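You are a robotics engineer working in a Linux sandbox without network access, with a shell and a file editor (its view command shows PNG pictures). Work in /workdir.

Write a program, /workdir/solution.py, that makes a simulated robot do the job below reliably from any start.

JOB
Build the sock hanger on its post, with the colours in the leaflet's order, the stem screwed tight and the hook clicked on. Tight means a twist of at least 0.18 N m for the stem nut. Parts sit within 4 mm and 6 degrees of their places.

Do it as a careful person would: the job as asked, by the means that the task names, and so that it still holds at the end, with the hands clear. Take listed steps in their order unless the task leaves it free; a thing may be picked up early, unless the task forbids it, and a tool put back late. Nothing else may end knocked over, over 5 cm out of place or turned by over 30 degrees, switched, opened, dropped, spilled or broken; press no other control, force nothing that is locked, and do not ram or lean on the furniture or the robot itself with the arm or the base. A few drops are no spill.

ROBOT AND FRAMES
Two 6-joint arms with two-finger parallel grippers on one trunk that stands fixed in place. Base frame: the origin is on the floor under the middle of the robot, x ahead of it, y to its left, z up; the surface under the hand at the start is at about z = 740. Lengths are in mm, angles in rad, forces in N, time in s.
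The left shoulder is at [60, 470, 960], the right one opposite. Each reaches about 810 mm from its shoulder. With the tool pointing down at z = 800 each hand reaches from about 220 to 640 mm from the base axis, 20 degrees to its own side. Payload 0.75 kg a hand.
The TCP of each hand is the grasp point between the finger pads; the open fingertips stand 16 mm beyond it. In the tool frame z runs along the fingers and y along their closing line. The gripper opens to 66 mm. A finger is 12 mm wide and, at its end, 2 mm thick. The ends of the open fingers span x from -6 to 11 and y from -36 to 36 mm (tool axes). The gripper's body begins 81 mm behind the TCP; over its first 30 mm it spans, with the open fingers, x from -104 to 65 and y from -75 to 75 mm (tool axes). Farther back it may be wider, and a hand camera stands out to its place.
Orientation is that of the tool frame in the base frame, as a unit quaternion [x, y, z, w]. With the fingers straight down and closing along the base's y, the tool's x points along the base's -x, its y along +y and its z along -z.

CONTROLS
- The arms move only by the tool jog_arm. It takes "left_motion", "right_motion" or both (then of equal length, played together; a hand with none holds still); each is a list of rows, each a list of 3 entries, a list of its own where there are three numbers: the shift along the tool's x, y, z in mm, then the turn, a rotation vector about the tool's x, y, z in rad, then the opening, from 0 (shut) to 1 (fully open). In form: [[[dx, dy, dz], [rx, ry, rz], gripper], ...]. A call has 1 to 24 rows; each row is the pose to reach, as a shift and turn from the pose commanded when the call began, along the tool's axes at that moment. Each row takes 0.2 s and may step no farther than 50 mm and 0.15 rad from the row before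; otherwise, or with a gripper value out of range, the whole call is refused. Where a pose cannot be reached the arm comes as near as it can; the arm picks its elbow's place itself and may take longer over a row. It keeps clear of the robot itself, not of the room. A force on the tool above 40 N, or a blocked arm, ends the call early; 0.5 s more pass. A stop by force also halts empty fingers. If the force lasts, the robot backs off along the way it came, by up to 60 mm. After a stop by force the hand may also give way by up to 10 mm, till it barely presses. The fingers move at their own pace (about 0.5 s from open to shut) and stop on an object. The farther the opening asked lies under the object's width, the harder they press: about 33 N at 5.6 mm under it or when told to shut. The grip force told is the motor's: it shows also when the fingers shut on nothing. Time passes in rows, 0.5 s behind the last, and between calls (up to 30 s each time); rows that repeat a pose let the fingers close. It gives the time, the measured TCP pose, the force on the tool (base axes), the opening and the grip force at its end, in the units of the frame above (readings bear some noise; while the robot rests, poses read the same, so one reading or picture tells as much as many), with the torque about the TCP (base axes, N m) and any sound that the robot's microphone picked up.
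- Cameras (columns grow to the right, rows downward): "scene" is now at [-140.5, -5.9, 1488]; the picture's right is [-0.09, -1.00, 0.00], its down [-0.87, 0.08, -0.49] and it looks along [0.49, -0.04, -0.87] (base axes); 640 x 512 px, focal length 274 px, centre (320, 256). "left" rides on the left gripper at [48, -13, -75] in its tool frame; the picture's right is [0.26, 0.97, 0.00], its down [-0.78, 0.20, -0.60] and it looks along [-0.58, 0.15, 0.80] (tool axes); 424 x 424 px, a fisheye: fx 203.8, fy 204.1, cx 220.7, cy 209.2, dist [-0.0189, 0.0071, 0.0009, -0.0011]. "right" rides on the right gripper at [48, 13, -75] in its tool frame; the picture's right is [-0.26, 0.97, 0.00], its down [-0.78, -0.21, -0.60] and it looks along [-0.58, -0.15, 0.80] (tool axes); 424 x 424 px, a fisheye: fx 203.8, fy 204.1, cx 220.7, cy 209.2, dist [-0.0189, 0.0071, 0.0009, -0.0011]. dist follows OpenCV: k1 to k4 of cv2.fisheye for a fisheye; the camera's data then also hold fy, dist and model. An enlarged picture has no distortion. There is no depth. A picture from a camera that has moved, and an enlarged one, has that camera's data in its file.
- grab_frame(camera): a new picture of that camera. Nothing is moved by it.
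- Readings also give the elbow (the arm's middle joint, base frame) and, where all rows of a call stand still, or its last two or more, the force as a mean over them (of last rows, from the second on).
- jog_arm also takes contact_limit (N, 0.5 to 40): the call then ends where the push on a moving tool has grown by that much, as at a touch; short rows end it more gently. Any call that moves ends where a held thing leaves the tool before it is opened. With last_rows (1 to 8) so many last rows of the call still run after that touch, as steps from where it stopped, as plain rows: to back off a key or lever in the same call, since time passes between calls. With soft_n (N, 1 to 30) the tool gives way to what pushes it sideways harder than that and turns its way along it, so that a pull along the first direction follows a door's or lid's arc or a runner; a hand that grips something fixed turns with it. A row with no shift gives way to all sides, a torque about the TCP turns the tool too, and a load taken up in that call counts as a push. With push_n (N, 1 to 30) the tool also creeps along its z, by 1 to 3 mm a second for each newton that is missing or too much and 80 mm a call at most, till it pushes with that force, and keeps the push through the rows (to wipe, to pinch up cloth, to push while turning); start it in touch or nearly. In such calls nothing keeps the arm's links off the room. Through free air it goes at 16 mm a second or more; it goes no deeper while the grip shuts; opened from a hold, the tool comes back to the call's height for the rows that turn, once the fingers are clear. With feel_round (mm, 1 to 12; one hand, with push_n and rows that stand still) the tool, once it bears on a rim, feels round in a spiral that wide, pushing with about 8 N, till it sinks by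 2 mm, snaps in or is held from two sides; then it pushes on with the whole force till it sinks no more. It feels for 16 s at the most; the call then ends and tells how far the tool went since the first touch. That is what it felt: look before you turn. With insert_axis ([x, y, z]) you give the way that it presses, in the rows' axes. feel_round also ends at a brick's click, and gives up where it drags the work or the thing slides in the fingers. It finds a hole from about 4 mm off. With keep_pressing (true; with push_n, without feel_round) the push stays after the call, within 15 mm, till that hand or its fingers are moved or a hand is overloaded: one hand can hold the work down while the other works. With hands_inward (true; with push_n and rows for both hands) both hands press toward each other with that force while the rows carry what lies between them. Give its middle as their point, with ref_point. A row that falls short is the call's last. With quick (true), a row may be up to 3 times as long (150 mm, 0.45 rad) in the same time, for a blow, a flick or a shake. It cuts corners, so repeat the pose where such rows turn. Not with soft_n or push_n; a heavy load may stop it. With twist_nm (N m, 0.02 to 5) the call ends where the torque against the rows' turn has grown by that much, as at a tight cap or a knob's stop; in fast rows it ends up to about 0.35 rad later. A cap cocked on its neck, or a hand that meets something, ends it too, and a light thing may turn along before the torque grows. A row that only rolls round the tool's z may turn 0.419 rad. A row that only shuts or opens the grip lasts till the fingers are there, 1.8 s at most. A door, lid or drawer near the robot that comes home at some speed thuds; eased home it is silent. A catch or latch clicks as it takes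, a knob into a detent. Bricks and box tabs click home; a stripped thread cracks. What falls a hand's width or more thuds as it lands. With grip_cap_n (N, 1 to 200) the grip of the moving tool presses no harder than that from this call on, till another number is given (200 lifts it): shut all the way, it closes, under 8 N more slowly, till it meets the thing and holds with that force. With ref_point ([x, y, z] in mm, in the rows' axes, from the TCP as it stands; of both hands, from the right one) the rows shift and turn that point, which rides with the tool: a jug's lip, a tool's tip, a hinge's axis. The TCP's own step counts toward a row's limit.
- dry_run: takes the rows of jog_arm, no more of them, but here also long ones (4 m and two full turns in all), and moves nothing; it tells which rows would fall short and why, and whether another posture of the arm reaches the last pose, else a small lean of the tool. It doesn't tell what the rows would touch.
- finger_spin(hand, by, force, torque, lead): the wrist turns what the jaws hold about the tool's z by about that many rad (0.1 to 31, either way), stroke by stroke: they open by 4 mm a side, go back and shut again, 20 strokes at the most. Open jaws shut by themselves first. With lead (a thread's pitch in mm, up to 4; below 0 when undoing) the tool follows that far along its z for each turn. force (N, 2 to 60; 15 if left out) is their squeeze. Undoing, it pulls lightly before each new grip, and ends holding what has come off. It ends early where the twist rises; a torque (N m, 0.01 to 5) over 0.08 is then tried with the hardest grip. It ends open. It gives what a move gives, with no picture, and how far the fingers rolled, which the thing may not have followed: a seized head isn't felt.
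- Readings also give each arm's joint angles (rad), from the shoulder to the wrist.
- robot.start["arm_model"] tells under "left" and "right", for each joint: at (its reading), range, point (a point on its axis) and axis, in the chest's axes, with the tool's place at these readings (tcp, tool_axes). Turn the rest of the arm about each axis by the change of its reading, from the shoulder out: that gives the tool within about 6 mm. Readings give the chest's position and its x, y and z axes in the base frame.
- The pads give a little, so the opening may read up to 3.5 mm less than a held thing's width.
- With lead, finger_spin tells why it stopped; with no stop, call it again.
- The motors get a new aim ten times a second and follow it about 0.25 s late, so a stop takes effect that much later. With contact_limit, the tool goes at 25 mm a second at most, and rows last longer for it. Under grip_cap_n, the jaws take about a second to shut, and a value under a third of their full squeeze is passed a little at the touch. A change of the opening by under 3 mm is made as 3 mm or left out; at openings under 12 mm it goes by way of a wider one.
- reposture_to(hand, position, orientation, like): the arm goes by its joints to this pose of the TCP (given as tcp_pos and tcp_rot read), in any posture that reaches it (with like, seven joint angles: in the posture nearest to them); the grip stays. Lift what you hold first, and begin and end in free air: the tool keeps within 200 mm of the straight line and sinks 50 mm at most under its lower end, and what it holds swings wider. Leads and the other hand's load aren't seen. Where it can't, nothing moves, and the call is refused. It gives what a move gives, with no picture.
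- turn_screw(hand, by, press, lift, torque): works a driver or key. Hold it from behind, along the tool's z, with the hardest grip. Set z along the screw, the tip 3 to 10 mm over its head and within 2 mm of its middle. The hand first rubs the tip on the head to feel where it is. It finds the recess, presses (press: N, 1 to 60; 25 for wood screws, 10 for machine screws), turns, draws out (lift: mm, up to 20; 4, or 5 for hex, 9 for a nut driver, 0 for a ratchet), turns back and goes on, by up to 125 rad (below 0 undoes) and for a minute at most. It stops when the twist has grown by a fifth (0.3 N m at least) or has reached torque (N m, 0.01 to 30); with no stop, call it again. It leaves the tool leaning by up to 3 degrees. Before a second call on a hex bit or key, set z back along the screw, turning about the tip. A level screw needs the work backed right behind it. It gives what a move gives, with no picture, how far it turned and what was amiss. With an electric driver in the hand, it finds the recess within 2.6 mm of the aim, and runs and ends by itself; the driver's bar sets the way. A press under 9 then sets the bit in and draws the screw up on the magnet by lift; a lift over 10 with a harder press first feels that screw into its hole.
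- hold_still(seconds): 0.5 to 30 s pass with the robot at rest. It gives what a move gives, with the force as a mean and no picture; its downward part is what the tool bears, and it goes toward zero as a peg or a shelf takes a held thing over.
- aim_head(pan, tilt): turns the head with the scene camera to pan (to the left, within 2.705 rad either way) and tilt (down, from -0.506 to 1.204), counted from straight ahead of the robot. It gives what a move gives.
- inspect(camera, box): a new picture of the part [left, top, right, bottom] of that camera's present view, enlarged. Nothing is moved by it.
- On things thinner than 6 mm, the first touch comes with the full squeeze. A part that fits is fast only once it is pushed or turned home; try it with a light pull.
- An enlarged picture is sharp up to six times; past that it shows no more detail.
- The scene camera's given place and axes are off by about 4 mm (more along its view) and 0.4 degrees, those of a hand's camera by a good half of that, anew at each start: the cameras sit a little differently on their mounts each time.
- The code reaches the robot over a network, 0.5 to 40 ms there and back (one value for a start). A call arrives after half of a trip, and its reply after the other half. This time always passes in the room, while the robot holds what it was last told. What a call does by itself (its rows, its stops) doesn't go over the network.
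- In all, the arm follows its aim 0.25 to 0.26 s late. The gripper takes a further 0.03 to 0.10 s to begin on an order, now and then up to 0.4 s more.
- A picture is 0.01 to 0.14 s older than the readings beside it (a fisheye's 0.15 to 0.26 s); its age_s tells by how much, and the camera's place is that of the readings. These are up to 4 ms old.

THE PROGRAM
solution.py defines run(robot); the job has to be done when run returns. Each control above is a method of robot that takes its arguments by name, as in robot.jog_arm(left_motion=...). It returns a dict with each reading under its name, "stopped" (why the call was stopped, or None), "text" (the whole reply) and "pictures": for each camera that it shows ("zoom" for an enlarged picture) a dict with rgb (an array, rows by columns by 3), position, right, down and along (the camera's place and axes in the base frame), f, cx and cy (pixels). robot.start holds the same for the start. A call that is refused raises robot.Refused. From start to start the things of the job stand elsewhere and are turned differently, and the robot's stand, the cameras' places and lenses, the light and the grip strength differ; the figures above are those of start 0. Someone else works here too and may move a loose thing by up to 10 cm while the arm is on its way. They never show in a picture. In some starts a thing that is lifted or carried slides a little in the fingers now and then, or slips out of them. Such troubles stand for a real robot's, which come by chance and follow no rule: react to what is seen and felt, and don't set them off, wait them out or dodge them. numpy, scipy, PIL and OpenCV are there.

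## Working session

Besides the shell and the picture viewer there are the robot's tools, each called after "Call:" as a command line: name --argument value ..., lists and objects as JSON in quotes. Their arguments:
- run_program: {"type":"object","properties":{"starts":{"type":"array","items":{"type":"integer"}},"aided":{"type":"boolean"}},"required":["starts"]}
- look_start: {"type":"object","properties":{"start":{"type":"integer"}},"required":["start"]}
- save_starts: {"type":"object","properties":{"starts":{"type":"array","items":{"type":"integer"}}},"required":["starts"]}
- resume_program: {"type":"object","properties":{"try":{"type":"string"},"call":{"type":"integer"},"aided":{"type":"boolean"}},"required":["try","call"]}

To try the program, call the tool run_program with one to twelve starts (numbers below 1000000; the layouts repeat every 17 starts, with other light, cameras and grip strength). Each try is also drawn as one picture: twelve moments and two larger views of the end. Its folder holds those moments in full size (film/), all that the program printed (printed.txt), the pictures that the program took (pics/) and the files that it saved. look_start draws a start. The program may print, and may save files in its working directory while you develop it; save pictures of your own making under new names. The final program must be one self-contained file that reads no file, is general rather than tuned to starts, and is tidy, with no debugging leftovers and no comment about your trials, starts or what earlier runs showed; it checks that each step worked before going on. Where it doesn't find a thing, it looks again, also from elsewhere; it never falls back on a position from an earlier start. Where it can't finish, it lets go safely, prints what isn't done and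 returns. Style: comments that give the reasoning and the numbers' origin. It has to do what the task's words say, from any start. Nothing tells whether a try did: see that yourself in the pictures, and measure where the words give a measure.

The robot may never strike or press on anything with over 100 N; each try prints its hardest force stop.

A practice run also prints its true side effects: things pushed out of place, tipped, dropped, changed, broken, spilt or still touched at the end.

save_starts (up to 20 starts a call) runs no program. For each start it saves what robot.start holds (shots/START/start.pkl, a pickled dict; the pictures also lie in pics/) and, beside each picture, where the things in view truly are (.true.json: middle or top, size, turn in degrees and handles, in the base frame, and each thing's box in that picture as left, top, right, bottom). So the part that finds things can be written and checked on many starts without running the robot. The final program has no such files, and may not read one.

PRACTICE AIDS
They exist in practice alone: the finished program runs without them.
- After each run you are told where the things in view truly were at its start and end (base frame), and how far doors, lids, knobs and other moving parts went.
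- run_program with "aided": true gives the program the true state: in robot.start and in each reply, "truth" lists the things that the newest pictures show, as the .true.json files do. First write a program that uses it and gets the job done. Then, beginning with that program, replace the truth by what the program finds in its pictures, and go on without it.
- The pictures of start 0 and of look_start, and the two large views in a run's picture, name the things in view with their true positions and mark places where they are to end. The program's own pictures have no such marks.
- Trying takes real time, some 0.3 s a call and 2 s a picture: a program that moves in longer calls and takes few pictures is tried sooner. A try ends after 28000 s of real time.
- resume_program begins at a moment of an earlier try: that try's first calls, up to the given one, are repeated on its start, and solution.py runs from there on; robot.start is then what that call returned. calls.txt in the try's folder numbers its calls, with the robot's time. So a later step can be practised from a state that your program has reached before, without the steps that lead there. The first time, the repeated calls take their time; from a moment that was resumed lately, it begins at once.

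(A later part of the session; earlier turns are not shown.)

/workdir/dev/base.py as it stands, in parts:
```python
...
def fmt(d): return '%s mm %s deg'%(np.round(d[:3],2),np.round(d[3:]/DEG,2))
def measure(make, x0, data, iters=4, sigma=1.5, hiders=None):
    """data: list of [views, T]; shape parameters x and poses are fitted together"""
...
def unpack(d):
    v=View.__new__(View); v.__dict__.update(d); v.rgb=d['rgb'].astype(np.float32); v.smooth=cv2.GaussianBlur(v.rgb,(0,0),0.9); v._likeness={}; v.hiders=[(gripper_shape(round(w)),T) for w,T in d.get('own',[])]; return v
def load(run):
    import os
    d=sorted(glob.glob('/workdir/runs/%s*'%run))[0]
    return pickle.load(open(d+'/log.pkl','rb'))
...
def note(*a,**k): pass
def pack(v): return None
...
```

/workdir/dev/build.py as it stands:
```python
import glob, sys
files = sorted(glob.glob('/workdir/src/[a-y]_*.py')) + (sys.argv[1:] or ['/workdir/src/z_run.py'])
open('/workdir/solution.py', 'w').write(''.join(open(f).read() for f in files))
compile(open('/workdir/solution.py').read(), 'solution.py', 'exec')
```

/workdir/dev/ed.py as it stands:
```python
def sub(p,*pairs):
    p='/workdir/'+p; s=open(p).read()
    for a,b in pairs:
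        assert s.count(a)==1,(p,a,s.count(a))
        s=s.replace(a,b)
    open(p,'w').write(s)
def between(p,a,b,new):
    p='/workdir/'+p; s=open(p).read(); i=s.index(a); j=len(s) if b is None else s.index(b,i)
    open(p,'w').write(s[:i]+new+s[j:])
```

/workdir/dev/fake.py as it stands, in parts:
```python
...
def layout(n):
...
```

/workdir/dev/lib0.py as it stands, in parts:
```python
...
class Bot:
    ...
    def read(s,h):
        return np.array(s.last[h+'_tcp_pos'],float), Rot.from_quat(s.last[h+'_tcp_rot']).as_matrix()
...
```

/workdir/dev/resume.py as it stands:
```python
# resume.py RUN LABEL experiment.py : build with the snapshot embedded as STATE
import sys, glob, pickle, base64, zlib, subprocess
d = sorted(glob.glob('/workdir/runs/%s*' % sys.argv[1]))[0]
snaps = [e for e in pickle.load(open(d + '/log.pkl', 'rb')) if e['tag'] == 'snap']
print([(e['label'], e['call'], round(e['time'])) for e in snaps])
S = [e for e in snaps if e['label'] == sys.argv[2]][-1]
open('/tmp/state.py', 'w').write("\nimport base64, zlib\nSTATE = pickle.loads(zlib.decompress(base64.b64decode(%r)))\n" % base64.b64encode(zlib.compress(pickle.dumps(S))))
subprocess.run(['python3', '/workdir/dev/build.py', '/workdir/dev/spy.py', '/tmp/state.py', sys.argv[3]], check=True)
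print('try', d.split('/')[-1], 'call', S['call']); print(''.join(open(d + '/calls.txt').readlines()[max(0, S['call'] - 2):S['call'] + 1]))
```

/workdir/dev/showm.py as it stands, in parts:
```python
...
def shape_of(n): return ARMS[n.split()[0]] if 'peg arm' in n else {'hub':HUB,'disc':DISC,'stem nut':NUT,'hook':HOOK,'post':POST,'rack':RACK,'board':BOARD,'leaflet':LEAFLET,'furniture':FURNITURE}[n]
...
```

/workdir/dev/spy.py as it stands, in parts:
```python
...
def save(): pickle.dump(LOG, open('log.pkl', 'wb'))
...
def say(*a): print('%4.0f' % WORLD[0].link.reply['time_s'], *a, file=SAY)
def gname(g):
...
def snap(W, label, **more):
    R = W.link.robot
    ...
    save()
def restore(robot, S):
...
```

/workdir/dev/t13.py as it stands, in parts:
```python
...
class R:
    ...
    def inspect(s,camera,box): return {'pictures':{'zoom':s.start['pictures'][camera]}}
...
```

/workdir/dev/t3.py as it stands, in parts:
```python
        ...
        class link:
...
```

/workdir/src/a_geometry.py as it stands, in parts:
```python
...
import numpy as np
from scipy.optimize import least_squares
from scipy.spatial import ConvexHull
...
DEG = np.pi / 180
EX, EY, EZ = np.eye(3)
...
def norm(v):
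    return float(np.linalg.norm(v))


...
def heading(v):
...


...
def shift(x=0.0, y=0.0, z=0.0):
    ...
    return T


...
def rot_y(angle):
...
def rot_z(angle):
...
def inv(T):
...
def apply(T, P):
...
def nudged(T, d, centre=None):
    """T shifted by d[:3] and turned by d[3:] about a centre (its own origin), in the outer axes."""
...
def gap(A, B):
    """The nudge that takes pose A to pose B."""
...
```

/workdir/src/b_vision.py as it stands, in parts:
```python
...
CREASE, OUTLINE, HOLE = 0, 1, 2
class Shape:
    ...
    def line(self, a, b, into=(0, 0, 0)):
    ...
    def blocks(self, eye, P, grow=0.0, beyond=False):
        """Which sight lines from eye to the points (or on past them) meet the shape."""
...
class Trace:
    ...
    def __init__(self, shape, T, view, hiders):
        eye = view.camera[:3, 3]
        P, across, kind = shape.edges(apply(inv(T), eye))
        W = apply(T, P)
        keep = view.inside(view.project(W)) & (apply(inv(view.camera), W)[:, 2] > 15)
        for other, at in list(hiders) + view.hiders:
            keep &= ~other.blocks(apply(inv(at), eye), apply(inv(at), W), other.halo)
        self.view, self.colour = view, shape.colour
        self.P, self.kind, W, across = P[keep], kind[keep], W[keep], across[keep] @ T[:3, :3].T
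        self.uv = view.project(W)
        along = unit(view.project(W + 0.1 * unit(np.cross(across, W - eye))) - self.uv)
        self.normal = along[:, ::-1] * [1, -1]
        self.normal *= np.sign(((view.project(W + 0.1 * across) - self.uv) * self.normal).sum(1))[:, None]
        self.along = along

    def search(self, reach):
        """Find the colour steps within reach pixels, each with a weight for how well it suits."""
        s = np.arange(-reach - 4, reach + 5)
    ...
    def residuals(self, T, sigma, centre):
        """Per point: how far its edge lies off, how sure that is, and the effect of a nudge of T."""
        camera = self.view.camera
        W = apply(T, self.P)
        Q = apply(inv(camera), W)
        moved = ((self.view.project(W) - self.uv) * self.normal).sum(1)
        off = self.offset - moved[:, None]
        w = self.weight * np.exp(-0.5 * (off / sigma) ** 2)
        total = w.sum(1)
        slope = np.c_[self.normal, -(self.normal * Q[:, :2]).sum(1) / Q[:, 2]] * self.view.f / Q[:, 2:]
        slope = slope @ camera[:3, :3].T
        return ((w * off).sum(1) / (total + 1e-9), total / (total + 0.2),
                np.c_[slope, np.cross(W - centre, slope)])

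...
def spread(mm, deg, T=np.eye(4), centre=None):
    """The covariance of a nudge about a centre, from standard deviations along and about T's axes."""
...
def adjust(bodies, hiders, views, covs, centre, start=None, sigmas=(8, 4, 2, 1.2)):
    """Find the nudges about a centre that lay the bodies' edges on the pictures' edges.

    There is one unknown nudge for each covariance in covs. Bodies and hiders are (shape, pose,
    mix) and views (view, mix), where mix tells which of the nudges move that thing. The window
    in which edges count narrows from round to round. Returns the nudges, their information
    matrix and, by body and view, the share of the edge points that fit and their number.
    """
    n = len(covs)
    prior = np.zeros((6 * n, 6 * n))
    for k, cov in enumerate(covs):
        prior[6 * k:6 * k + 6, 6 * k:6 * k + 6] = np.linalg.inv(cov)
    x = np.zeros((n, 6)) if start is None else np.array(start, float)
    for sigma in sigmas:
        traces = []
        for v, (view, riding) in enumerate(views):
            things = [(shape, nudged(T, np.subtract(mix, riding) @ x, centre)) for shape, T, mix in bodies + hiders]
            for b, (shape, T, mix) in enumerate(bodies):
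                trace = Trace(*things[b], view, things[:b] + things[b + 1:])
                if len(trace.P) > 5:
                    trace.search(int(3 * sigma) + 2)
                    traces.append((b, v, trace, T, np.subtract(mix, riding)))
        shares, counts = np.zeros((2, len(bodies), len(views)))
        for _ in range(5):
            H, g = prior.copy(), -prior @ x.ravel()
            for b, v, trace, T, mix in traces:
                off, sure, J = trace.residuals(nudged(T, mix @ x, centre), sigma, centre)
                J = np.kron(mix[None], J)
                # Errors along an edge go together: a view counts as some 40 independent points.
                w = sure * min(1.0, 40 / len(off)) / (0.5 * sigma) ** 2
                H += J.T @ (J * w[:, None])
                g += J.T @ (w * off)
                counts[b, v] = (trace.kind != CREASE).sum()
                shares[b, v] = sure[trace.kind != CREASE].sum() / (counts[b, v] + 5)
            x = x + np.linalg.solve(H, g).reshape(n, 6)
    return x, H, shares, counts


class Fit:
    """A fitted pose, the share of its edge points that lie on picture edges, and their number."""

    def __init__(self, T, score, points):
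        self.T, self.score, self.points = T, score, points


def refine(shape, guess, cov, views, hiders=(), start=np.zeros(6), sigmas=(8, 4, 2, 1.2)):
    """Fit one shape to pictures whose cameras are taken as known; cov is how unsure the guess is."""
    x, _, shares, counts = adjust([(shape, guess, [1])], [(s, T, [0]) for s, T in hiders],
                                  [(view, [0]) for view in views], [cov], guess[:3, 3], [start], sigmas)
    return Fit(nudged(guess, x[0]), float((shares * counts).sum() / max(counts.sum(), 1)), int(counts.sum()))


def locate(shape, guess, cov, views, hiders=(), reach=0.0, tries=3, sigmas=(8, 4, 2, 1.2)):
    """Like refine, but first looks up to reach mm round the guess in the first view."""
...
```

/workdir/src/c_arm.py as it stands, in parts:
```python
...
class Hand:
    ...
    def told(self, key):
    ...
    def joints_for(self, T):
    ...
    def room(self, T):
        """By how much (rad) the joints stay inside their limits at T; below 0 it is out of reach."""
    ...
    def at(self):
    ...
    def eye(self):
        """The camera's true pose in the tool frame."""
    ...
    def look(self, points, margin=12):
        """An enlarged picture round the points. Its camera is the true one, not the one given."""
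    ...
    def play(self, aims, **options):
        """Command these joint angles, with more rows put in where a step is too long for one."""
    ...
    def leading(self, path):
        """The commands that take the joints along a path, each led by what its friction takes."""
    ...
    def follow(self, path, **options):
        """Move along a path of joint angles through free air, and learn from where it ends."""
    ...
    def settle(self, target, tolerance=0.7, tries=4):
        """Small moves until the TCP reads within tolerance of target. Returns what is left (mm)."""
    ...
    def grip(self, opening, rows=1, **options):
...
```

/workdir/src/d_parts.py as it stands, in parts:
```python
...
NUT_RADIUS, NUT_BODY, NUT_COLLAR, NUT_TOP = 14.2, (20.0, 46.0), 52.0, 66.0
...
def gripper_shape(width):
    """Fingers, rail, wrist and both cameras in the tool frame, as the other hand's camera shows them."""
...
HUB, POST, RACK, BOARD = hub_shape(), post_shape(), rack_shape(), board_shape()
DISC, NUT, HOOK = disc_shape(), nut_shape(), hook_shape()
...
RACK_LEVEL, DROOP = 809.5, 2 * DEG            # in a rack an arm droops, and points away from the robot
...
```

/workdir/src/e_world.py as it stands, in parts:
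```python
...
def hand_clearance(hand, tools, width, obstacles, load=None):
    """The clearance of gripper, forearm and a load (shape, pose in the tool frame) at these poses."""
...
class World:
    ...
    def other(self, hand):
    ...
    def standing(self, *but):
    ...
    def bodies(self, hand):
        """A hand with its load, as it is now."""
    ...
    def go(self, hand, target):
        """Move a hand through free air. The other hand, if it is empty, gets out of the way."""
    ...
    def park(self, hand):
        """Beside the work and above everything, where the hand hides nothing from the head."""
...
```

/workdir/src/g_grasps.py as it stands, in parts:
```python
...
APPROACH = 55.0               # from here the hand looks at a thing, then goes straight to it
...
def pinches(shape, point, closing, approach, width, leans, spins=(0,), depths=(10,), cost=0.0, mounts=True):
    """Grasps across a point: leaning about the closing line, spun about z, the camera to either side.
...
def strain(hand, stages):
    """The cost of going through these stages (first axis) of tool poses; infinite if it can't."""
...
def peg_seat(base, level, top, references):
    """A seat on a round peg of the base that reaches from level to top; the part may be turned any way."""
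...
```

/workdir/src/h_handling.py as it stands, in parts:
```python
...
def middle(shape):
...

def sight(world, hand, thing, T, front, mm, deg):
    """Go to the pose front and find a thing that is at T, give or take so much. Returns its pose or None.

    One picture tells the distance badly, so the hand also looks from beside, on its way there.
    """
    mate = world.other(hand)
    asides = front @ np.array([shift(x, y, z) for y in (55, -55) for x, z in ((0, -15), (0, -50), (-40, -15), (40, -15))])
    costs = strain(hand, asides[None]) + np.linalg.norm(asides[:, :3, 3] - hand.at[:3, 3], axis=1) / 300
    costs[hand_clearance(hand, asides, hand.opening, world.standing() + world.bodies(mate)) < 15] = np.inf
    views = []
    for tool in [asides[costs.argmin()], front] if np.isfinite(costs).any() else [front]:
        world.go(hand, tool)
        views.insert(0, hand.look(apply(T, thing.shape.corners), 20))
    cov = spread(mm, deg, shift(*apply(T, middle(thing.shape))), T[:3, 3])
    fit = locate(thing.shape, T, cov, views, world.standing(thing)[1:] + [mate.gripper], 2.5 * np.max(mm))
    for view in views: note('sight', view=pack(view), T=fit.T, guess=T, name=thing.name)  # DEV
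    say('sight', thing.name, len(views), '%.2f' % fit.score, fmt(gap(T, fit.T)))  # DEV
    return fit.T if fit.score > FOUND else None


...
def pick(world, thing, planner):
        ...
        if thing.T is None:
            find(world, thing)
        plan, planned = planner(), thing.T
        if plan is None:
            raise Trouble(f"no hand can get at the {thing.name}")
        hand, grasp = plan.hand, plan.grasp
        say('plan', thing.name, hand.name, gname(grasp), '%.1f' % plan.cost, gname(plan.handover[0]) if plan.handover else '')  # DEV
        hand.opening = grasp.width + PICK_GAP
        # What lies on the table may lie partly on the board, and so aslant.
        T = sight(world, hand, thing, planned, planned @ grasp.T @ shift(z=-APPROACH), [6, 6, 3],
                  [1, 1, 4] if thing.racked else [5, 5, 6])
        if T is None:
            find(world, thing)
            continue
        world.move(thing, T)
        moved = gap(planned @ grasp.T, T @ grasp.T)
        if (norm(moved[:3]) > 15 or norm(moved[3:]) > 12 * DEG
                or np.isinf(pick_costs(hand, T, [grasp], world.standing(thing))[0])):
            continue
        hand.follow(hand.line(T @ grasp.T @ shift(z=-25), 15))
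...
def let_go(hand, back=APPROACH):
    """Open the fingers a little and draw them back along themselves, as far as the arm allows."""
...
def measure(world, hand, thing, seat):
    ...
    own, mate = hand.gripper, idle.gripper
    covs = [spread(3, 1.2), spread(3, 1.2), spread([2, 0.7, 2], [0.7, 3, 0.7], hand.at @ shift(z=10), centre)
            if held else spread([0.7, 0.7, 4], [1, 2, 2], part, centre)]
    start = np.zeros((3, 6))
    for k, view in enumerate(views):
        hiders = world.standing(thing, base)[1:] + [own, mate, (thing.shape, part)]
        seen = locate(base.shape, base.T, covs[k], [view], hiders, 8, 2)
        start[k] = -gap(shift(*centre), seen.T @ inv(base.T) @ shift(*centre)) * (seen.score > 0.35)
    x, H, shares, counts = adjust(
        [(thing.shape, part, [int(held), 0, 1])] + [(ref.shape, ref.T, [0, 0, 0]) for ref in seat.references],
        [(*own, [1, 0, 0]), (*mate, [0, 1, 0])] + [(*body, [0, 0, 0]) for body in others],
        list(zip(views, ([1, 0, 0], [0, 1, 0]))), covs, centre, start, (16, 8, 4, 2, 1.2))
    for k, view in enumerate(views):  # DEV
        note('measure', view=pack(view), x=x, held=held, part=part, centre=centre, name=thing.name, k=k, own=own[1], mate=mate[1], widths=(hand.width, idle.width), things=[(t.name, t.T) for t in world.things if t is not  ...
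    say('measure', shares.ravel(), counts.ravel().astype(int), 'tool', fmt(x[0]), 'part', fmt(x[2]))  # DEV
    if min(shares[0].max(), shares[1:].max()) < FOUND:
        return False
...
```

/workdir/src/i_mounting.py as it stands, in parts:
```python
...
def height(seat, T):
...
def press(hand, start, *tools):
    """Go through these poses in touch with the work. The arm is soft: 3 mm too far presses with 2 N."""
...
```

View /workdir/pics/m.png

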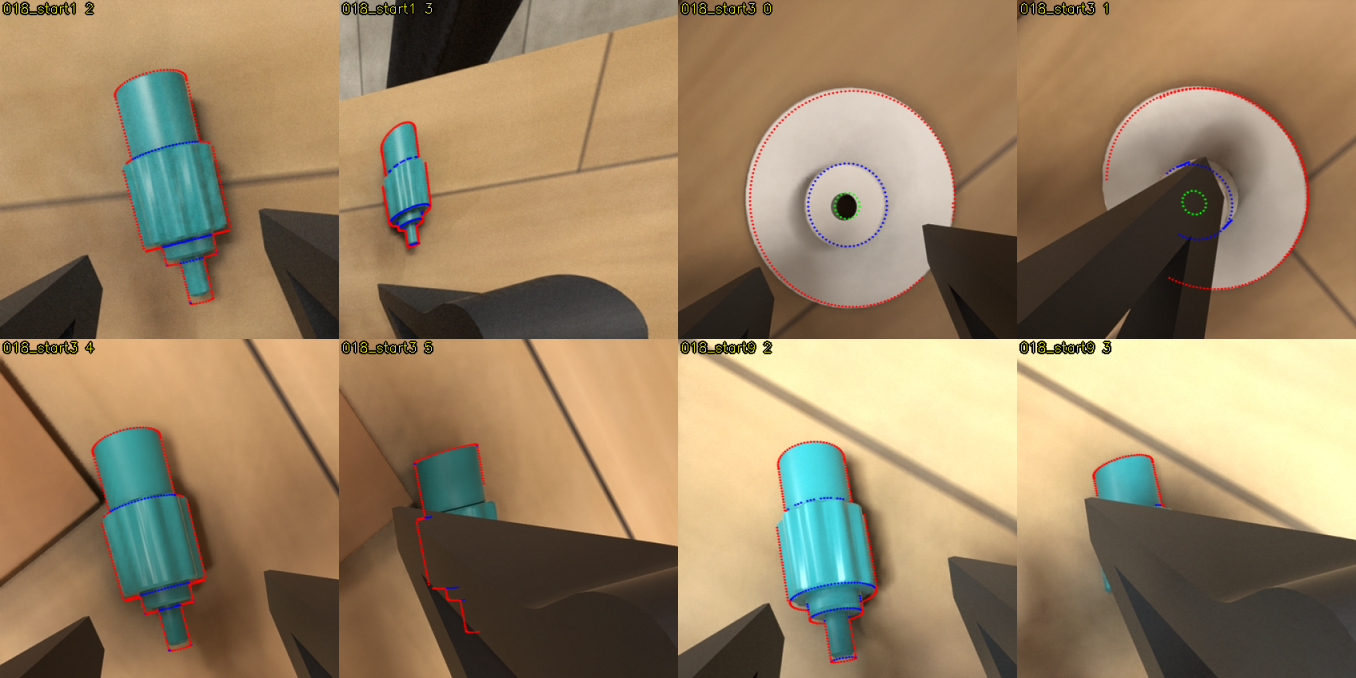

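```bash
cd /workdir && python3 - <<'E'
exec(open('/workdir/dev/ed.py').read())
sub('src/b_vision.py',
("        self.along = along\n","""        self.along = along
        # Blur and sheen make an outline swell or shrink: by this many pixels, likely within 0.25 mm.
        self.swell, self.swell_size = 0.0, 0.25 * view.f / max(norm(T[:3, 3] - eye), 1)
"""),
("        off = self.offset - moved[:, None]\n","        off = self.offset - (moved + self.swell * (self.kind == OUTLINE))[:, None]\n"))
between('src/b_vision.py',"        for _ in range(5):\n            H, g = prior.copy()","class Fit:",'''        for _ in range(5):
            # Each trace's swell is one more unknown.
            H = block_diag(prior, np.diag([trace.swell_size ** -2 for _, _, trace, _, _ in traces]))
            g = -H @ np.r_[x.ravel(), [trace.swell for _, _, trace, _, _ in traces]]
            for k, (b, v, trace, T, mix) in enumerate(traces):
                off, sure, J = trace.residuals(nudged(T, mix @ x, centre), sigma, centre)
                outline = trace.kind == OUTLINE
                J = np.c_[np.kron(mix[None], J), np.outer(outline, np.eye(len(traces))[k])]
                # Errors along an edge go together: a view counts as some 40 independent points.
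                w = sure * min(1.0, 40 / len(off)) / (0.5 * sigma) ** 2
                H += J.T @ (J * w[:, None])
                g += J.T @ (w * off)
                counts[b, v] = (trace.kind != CREASE).sum()
                shares[b, v] = sure[trace.kind != CREASE].sum() / (counts[b, v] + 5)
            step = np.linalg.solve(H, g)
            x = x + step[:6 * n].reshape(n, 6)
            for (_, _, trace, _, _), change in zip(traces, step[6 * n:]):
                trace.swell += change
    return x, shares, counts


''')
sub('src/b_vision.py',
("""Returns the nudges, their information
    matrix and, by body and view, the share of the edge points that fit and their number.""","""Returns the nudges and, by body and
    view, the share of the edge points that fit and their number."""),
("""    n = len(covs)
    prior = np.zeros((6 * n, 6 * n))
    for k, cov in enumerate(covs):
        prior[6 * k:6 * k + 6, 6 * k:6 * k + 6] = np.linalg.inv(cov)
""","""    n, prior = len(covs), np.linalg.inv(block_diag(*covs))
"""))
between('src/b_vision.py','''    """Fit one shape to pictures whose cameras''',"    return Fit(nudged(guess, x[0])",'''    """Fit one shape to pictures; cov is how unsure the guess is.

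    The first camera is taken as known, and the others to 0.4 mm and 0.15 degrees against it.
    """
    mixes = np.eye(len(views))
    x, shares, counts = adjust([(shape, guess, mixes[0])], [(s, T, 0 * mixes[0]) for s, T in hiders],
                               list(zip(views, mixes * (1 - mixes[0]))), [cov] + [spread(0.4, 0.15)] * (len(views) - 1),
                               guess[:3, 3], np.outer(mixes[0], start), sigmas)
''')
sub('src/a_geometry.py',("from scipy.optimize","from scipy.linalg import block_diag\nfrom scipy.optimize"))
sub('src/h_handling.py',("    x, H, shares, counts = adjust(","    x, shares, counts = adjust("))
between('src/h_handling.py',"def sight(world","    for view in views: note(",'''def sight(world, hand, thing, T, front, mm, deg):
    """Go to the pose front and find a thing that is thought to be at T. Returns its pose or None.

    It may be off by mm along the base's axes and by deg about its own. One picture tells the
    distance badly, so the hand also looks from beside, on its way there.
    """
    mate, marks = world.other(hand), apply(T, thing.shape.corners)
    asides = front @ np.array([shift(*d) for d in itertools.product((0, -25, -50), (55, -55), (-10, -45))])
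    costs = strain(hand, asides[None]) + np.linalg.norm(asides[:, :3, 3] - hand.at[:3, 3], axis=1) / 300
    costs += [3 * gripper_shape(round(hand.opening)).blocks(hand.eye[:3, 3], apply(inv(aside), marks), 2).mean()
              for aside in asides]
    costs[hand_clearance(hand, asides, hand.opening, world.standing() + world.bodies(mate)) < 15] = np.inf
    views = []
    for tool in [asides[costs.argmin()], front] if np.isfinite(costs).any() else [front]:
        world.go(hand, tool)
        views.insert(0, hand.look(marks, 20))
    cov = spread(mm, 0) + spread(0, deg, T @ shift(*middle(thing.shape)), T[:3, 3])
    fit = locate(thing.shape, T, cov, views, world.standing(thing)[1:] + [mate.gripper], 2.5 * np.max(mm))
''')
sub('src/h_handling.py',("""        # What lies on the table may lie partly on the board, and so aslant.
        T = sight(world, hand, thing, planned, planned @ grasp.T @ shift(z=-APPROACH), [6, 6, 3],
                  [1, 1, 4] if thing.racked else [5, 5, 6])
""","""        # What lies on the table may lie partly on the board, and so aslant. A round part's spin is no matter.
        turns = [1, 1, 4] if thing.racked else [5, 5, 0.01 if thing.shape in (DISC, NUT) else 5]
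        T = sight(world, hand, thing, planned, planned @ grasp.T @ shift(z=-APPROACH), [6, 6, 3], turns)
"""))
E
cat > dev/t15.py <<'E'
exec(open('/workdir/dev/fake.py').read())
exec(open('/workdir/dev/showm.py').read().split("if __name__")[0].split('\n',1)[1])
for run,n in (('016_start0',0),('016_start3',3),('016_start5',5),('016_start9',9)):
    W=layout(n); L=load(run); left=list(W.arms)
    for i,e in enumerate(L):
        if e['tag']!='sight' or 'peg' not in e['name'] or e['guess'][2,3]>818 : continue
        v=unpack(e['view']); v.hiders=[(gripper_shape(26),v.tool)]; c=e['name'].split()[0]
        me=min([a for a in W.arms if a.name==c],key=lambda a:norm((a.T-e['guess'])[:3,3]))
        near=[a for a in W.arms if (a in left or a is me) and norm((a.T-me.T)[:3,3])<150]
        hid=[(RACK,a.T@rot_y(-DROOP),[1]) for a in near]
        ce=me.T[:3,3]; st=gap(me.T,e['T'])*[1,1,0,0,0,1]
        x,sh,cn=adjust([(a.shape,a.T,[1]) for a in near],hid,[(v,[0])],[spread(6,1)],ce,[st],(16,8,4,2,1.2))
        T=e['guess'].copy(); T[2,3]=RACK_LEVEL
        f=locate(me.shape,T,spread([6,6,3],0)+spread(0,[1,1,4],T@shift(*middle(me.shape)),T[:3,3]),[v],[(RACK,T@rot_y(-DROOP))],15)
        print(n,i,c,len(near),'all',x[0,:3],'| old',gap(me.T,e['T'])[:3],'new',fmt(gap(me.T,f.T)),'%.2f'%f.score)
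        if me in left: left.remove(me)
for run in ('018_start1','018_start3','018_start9','018_start10'):
    E=[e for e in load(run) if e['tag']=='sight']
    for a,b in zip(E[::2],E[1::2]):
        S=shape_of(a['name']); T=a['guess']; vs=[unpack(a['view']),unpack(b['view'])]
        cov=spread([6,6,3],0)+spread(0,[5,5,.01],T@shift(*middle(S)),T[:3,3])
        for w in (vs,vs[:1]):
            f=locate(S,T,cov,w,[],15); print(run,a['name'],len(w),'%.2f'%f.score,fmt(gap(T,f.T)),'z %.1f'%apply(f.T,middle(S))[2])
E
export OMP_NUM_THREADS=1 OPENBLAS_NUM_THREADS=1; python3 dev/t15.py
```

```text
0 16 blue 4 all [0.45 0.12 0.67] | old [-0.69 -0.77  9.42] new [ 0.49 -0.52  4.14] mm [0.97 1.48 0.08] deg 0.80
3 15 blue 4 all [-6.11 -0.52 -0.43] | old [-6.15 -1.05 -0.24] new [-6.26 -1.23 -1.71] mm [-0.64  0.16 -0.4 ] deg 0.81
3 24 blue 4 all [-6.24 -0.84  0.82] | old [-6.91 -0.49  5.55] new [-6.41 -0.76  1.39] mm [-0.5   1.29 -0.1 ] deg 0.81
3 33 green 3 all [-5.97 -0.95 -0.29] | old [-5.24 -0.28 -0.07] new [-0.2   4.4   4.52] mm [ 0.26 -1.97  0.02] deg 0.76
3 42 green 3 all [-6.04 -1.34  0.01] | old [-6.61 -1.25 -1.62] new [-6.42 -1.22 -1.2 ] mm [-0.02 -0.09  0.17] deg 0.80
3 52 yellow 2 all [-5.88 -2.37 -0.56] | old [-6.27 -2.35 -0.92] new [-6.49 -2.53 -1.21] mm [-0.16 -0.07 -0.44] deg 0.81
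3 62 yellow 2 all [-7.36 -1.74  0.87] | old [-7.36 -1.3   5.67] new [-6.67 -1.67  0.41] mm [-0.52  0.99  0.4 ] deg 0.79
3 71 pink 1 all [-8.38 -1.63 -0.48] | old [-8.84 -1.63  2.49] new [-8.47 -1.74 -0.01] mm [-0.73  0.71  0.51] deg 0.77
5 15 blue 4 all [ 2.74  0.92 -0.5 ] | old [ 2.8  -0.23  8.26] new [2.99 0.37 0.42] mm [ 1.68  0.08 -0.88] deg 0.81
5 24 blue 4 all [ 0.03 -2.21 -4.46] | old [-0.74 -2.08 -4.31] new [-0.59 -1.87 -5.33] mm [ 0.06 -0.31 -0.47] deg 0.80
5 25 blue 4 all [ 0.52 -2.11 -5.22] | old [-0.4  -2.43 -6.49] new [-0.48 -2.17 -6.89] mm [-1.26 -1.41 -0.37] deg 0.79
5 26 blue 4 all [-2.76 -0.14 -2.24] | old [-1.35 -0.11 -1.77] new [-7.77  0.31 -4.46] mm [-1.29 -3.48 -1.22] deg 0.78
5 35 green 3 all [ 2.56 -0.26  0.17] | old [ 4.96 -0.66  3.19] new [ 4.16 -0.14  1.84] mm [ 0.82 -0.05 -0.94] deg 0.79
5 56 green 3 all [ 0.03 -2.23 -5.58] | old [-0.64 -2.07 -6.22] new [-1.3  -1.98 -6.86] mm [-0.59 -0.62 -0.94] deg 0.80
5 68 yellow 2 all [4.55 1.24 2.19] | old [ 3.44  1.16 11.76] new [4.94 1.51 1.72] mm [ 2.09  0.56 -1.14] deg 0.80
5 77 yellow 2 all [ 1.15 -1.86 -2.17] | old [ 2.2  -1.59 -0.21] new [-0.23 -1.74 -3.63] mm [-0.42 -0.14 -0.69] deg 0.81
5 87 pink 1 all [ 4.63  3.51 -0.23] | old [5.22 3.8  0.59] new [ 4.81  3.93 -0.32] mm [ 1.58 -1.15 -1.67] deg 0.77
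5 101 pink 1 all [ 6.29 -1.41  2.71] | old [ 6.18 -1.26  2.63] new [ 6.49 -1.36  2.76] mm [ 0.21 -0.63 -0.92] deg 0.80
9 13 blue 4 all [2.29 1.59 2.03] | old [1.44 1.66 3.47] new [2.48 1.2  0.5 ] mm [-0.64  0.54 -0.  ] deg 0.80
9 22 blue 4 all [0.21 1.9  0.88] | old [0.12 2.18 0.02] new [ 0.16  2.05 -0.95] mm [ 0.44  0.13 -0.84] deg 0.81
018_start1 disc 2 0.80 [ 2.92  0.24 -0.29] mm [-0.34 -0.57  0.01] deg z 748.6
018_start1 disc 1 0.79 [ 2.9   0.22 -0.55] mm [-0.29 -0.69  0.01] deg z 748.4
018_start1 stem nut 2 0.70 [-1.24  0.6   2.92] mm [ 0.1  -0.7   0.23] deg z 755.5
018_start1 stem nut 1 0.76 [-1.46  0.46  2.3 ] mm [-0.09  0.7   0.12] deg z 754.0
018_start3 disc 2 0.73 [-2.51  1.18  0.68] mm [ 0.42 -0.43 -0.  ] deg z 749.5
018_start3 disc 1 0.79 [-2.49  1.19  0.44] mm [ 0.32 -0.44 -0.  ] deg z 749.3
018_start3 disc 2 0.72 [-2.6   0.15  0.93] mm [ 0.05 -0.24  0.  ] deg z 749.8
018_start3 disc 1 0.79 [-2.57  0.17  0.49] mm [-0.09 -0.24  0.  ] deg z 749.3
018_start3 stem nut 2 0.57 [-6.82  2.9   0.64] mm [ 1.27 -0.58  1.03] deg z 753.1
018_start3 stem nut 1 0.74 [-6.77  2.96  0.37] mm [ 1.51 -0.69  1.11] deg z 752.6
018_start3 stem nut 2 0.68 [ 0.28  0.75 -4.05] mm [ 1.5  -0.66  0.18] deg z 751.8
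018_start3 stem nut 1 0.68 [ 0.31  0.87 -4.31] mm [ 1.81 -0.79  0.26] deg z 751.4
018_start9 disc 2 0.78 [-2.68 -2.37 -0.25] mm [ 1.03 -0.5  -0.  ] deg z 748.6
018_start9 disc 1 0.77 [-2.67 -2.48 -0.52] mm [ 1.2  -0.48 -0.  ] deg z 748.4
018_start9 stem nut 2 0.73 [-8.95  2.76 -0.67] mm [-0.05  0.07 -2.36] deg z 752.9
018_start9 stem nut 1 0.71 [-8.84  2.95 -0.97] mm [ 0.28 -0.25 -2.43] deg z 752.3
018_start10 disc 2 0.78 [-0.97 -0.24  1.13] mm [ 0.25 -1.23 -0.01] deg z 749.9
018_start10 disc 1 0.79 [-0.95 -0.24  1.02] mm [ 0.31 -1.19 -0.01] deg z 749.8
018_start10 stem nut 2 0.69 [ 0.47  3.33 -0.02] mm [ 2.28 -1.17  1.88] deg z 751.8
018_start10 stem nut 1 0.70 [ 1.33  4.48 -1.55] mm [ 2.8  -1.45  1.83] deg z 749.9
```

```bash
cd /workdir && cat > dev/e10.py <<'E'


def state(hand, seat, tag):
    P = inv(seat.T) @ hand.at @ hand.load.held
    lag = gap(hand.reading, hand.command) if hand.command is not None else np.zeros(6)
    say('  ', tag, P[:3, 3], 'az %.1f' % (heading(P[:3, 0]) / DEG), 'lag %.2f' % (lag[5] / DEG), 'F', np.array(hand.told('force')), 'M', np.array(hand.told('wrist_torque')), 'w', hand.width, hand.link.reply.get('sound', ''), hand.link.reply['stopped'] or '')

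def best_stroke(W, hand, axis, grasps, least=6):
    """The grasp and the azimuths of the longest clockwise stroke."""
    turns = np.arange(360, -361, -5) * DEG
    best = None
    for grasp in grasps:
        tools = axis @ rot_z(turns) @ grasp.T
        q = hand.joints_for(tools)
        ok = (hand.room(tools) > 0.08) & (q[:, 4] > 0.4) & (hand_clearance(hand, tools, 44, W.standing(W.nut)) > least)
        ok[1:] &= np.abs(np.diff(q, axis=0)).max(1) < 0.3
        runs = [list(g) for k, g in itertools.groupby(range(len(ok)), lambda i: ok[i]) if k]
        run = max(runs, key=len, default=[])
        if best is None or len(run) > len(best[1]): best = grasp, turns[run]
    return best

def run(robot):
    W = restore(robot, STATE); nut = W.nut
    hand = [h for h in W.hands if h.load][0]
    seat = peg_seat(W.hub.T, 32.4, 48, [W.disc, W.hub])
    try:
        state(hand, seat, 'start')
        P = hand.at @ nut.held; spin = heading((inv(seat.T) @ P)[:3, 0])
        press(hand, hand.at, seat.T @ rot_z(spin) @ shift(z=-3) @ inv(nut.held)); state(hand, seat, 'down')
        measure(W, hand, nut, seat); state(hand, seat, 'measured')
        z = height(seat, hand.at @ nut.held)
        nut.T = seat.T @ shift(z=z); let_go(hand, 30)
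        measure(W, hand, nut, seat); say('free', fmt(gap(seat.T, nut.T))); z = height(seat, nut.T); nut.T = seat.T @ shift(z=z)
        grasps = pinches(NUT, (0, 0, 38), EY, -EZ, 2 * NUT_RADIUS, (20, 25, 30, 35, 40, 45), depths=(9,))
        grasp, turns = best_stroke(W, hand, nut.T, grasps)
        say('stroke', gname(grasp), turns[[0, -1]] / DEG)
        W.park(W.other(hand))
        hand.opening = 44
        W.go(hand, nut.T @ rot_z(turns[0]) @ grasp.T @ shift(z=-40))
        snap(W, 'ready')
        hand.follow(hand.line(nut.T @ rot_z(turns[0]) @ grasp.T, 10))
        for k in range(14):
            tools = nut.T @ rot_z(turns) @ grasp.T
            hand.settle(tools[0], 1.0, 2); hand.grip(0, 3); hand.load, hand.grasp, nut.held = nut, grasp, inv(grasp.T)
            state(hand, seat, 'stroke %d' % k)
            for part in np.array_split(np.arange(1, len(turns)), 4):
                hand.play(hand.leading(hand.joints_for(shift(z=-2) @ tools[part]))[0]); state(hand, seat, '   ')
            z = height(seat, hand.at @ nut.held)
            hand.grip(44, 3); hand.load = None
            hand.follow(hand.joints_for(tools[::-1][::2]))
            view = hand.look(apply(nut.T, NUT.corners), 10)
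            fit = locate(NUT, nut.T, spread([1.5, 1.5, 3], [0.5, 0.5, 0.01]), [view]); note('sight', view=pack(view), T=fit.T, guess=nut.T, name=nut.name)
            say('seen %.2f' % fit.score, fmt(gap(seat.T, fit.T)), [(t['name'], t.get('centre'), {k: v for k, v in t.items() if k not in ('name', 'centre', 'box', 'size')}) for t in W.link.robot.robot.inspect(camera='scene', box=[250, 150, 400, 270]).get('truth', {}).get('things', []) if 'nut' in t['name']] if k % 3 == 0 and False else '')
        say('done')
    except Trouble as e:
        say('TROUBLE', e)
    finally:
        save()
E
python3 dev/resume.py 018_start1 'stem nut pressed' dev/e10.py
```

```text
[('surveyed', 33, 58), ('disc hover', 60, 90), ('disc pressed', 64, 92), ('disc on', 70, 102), ('stem nut hover', 97, 137), ('stem nut pressed', 101, 140)]
try 018_start1 call 101
100 140.2 s inspect
101 140.2 s inspect
```

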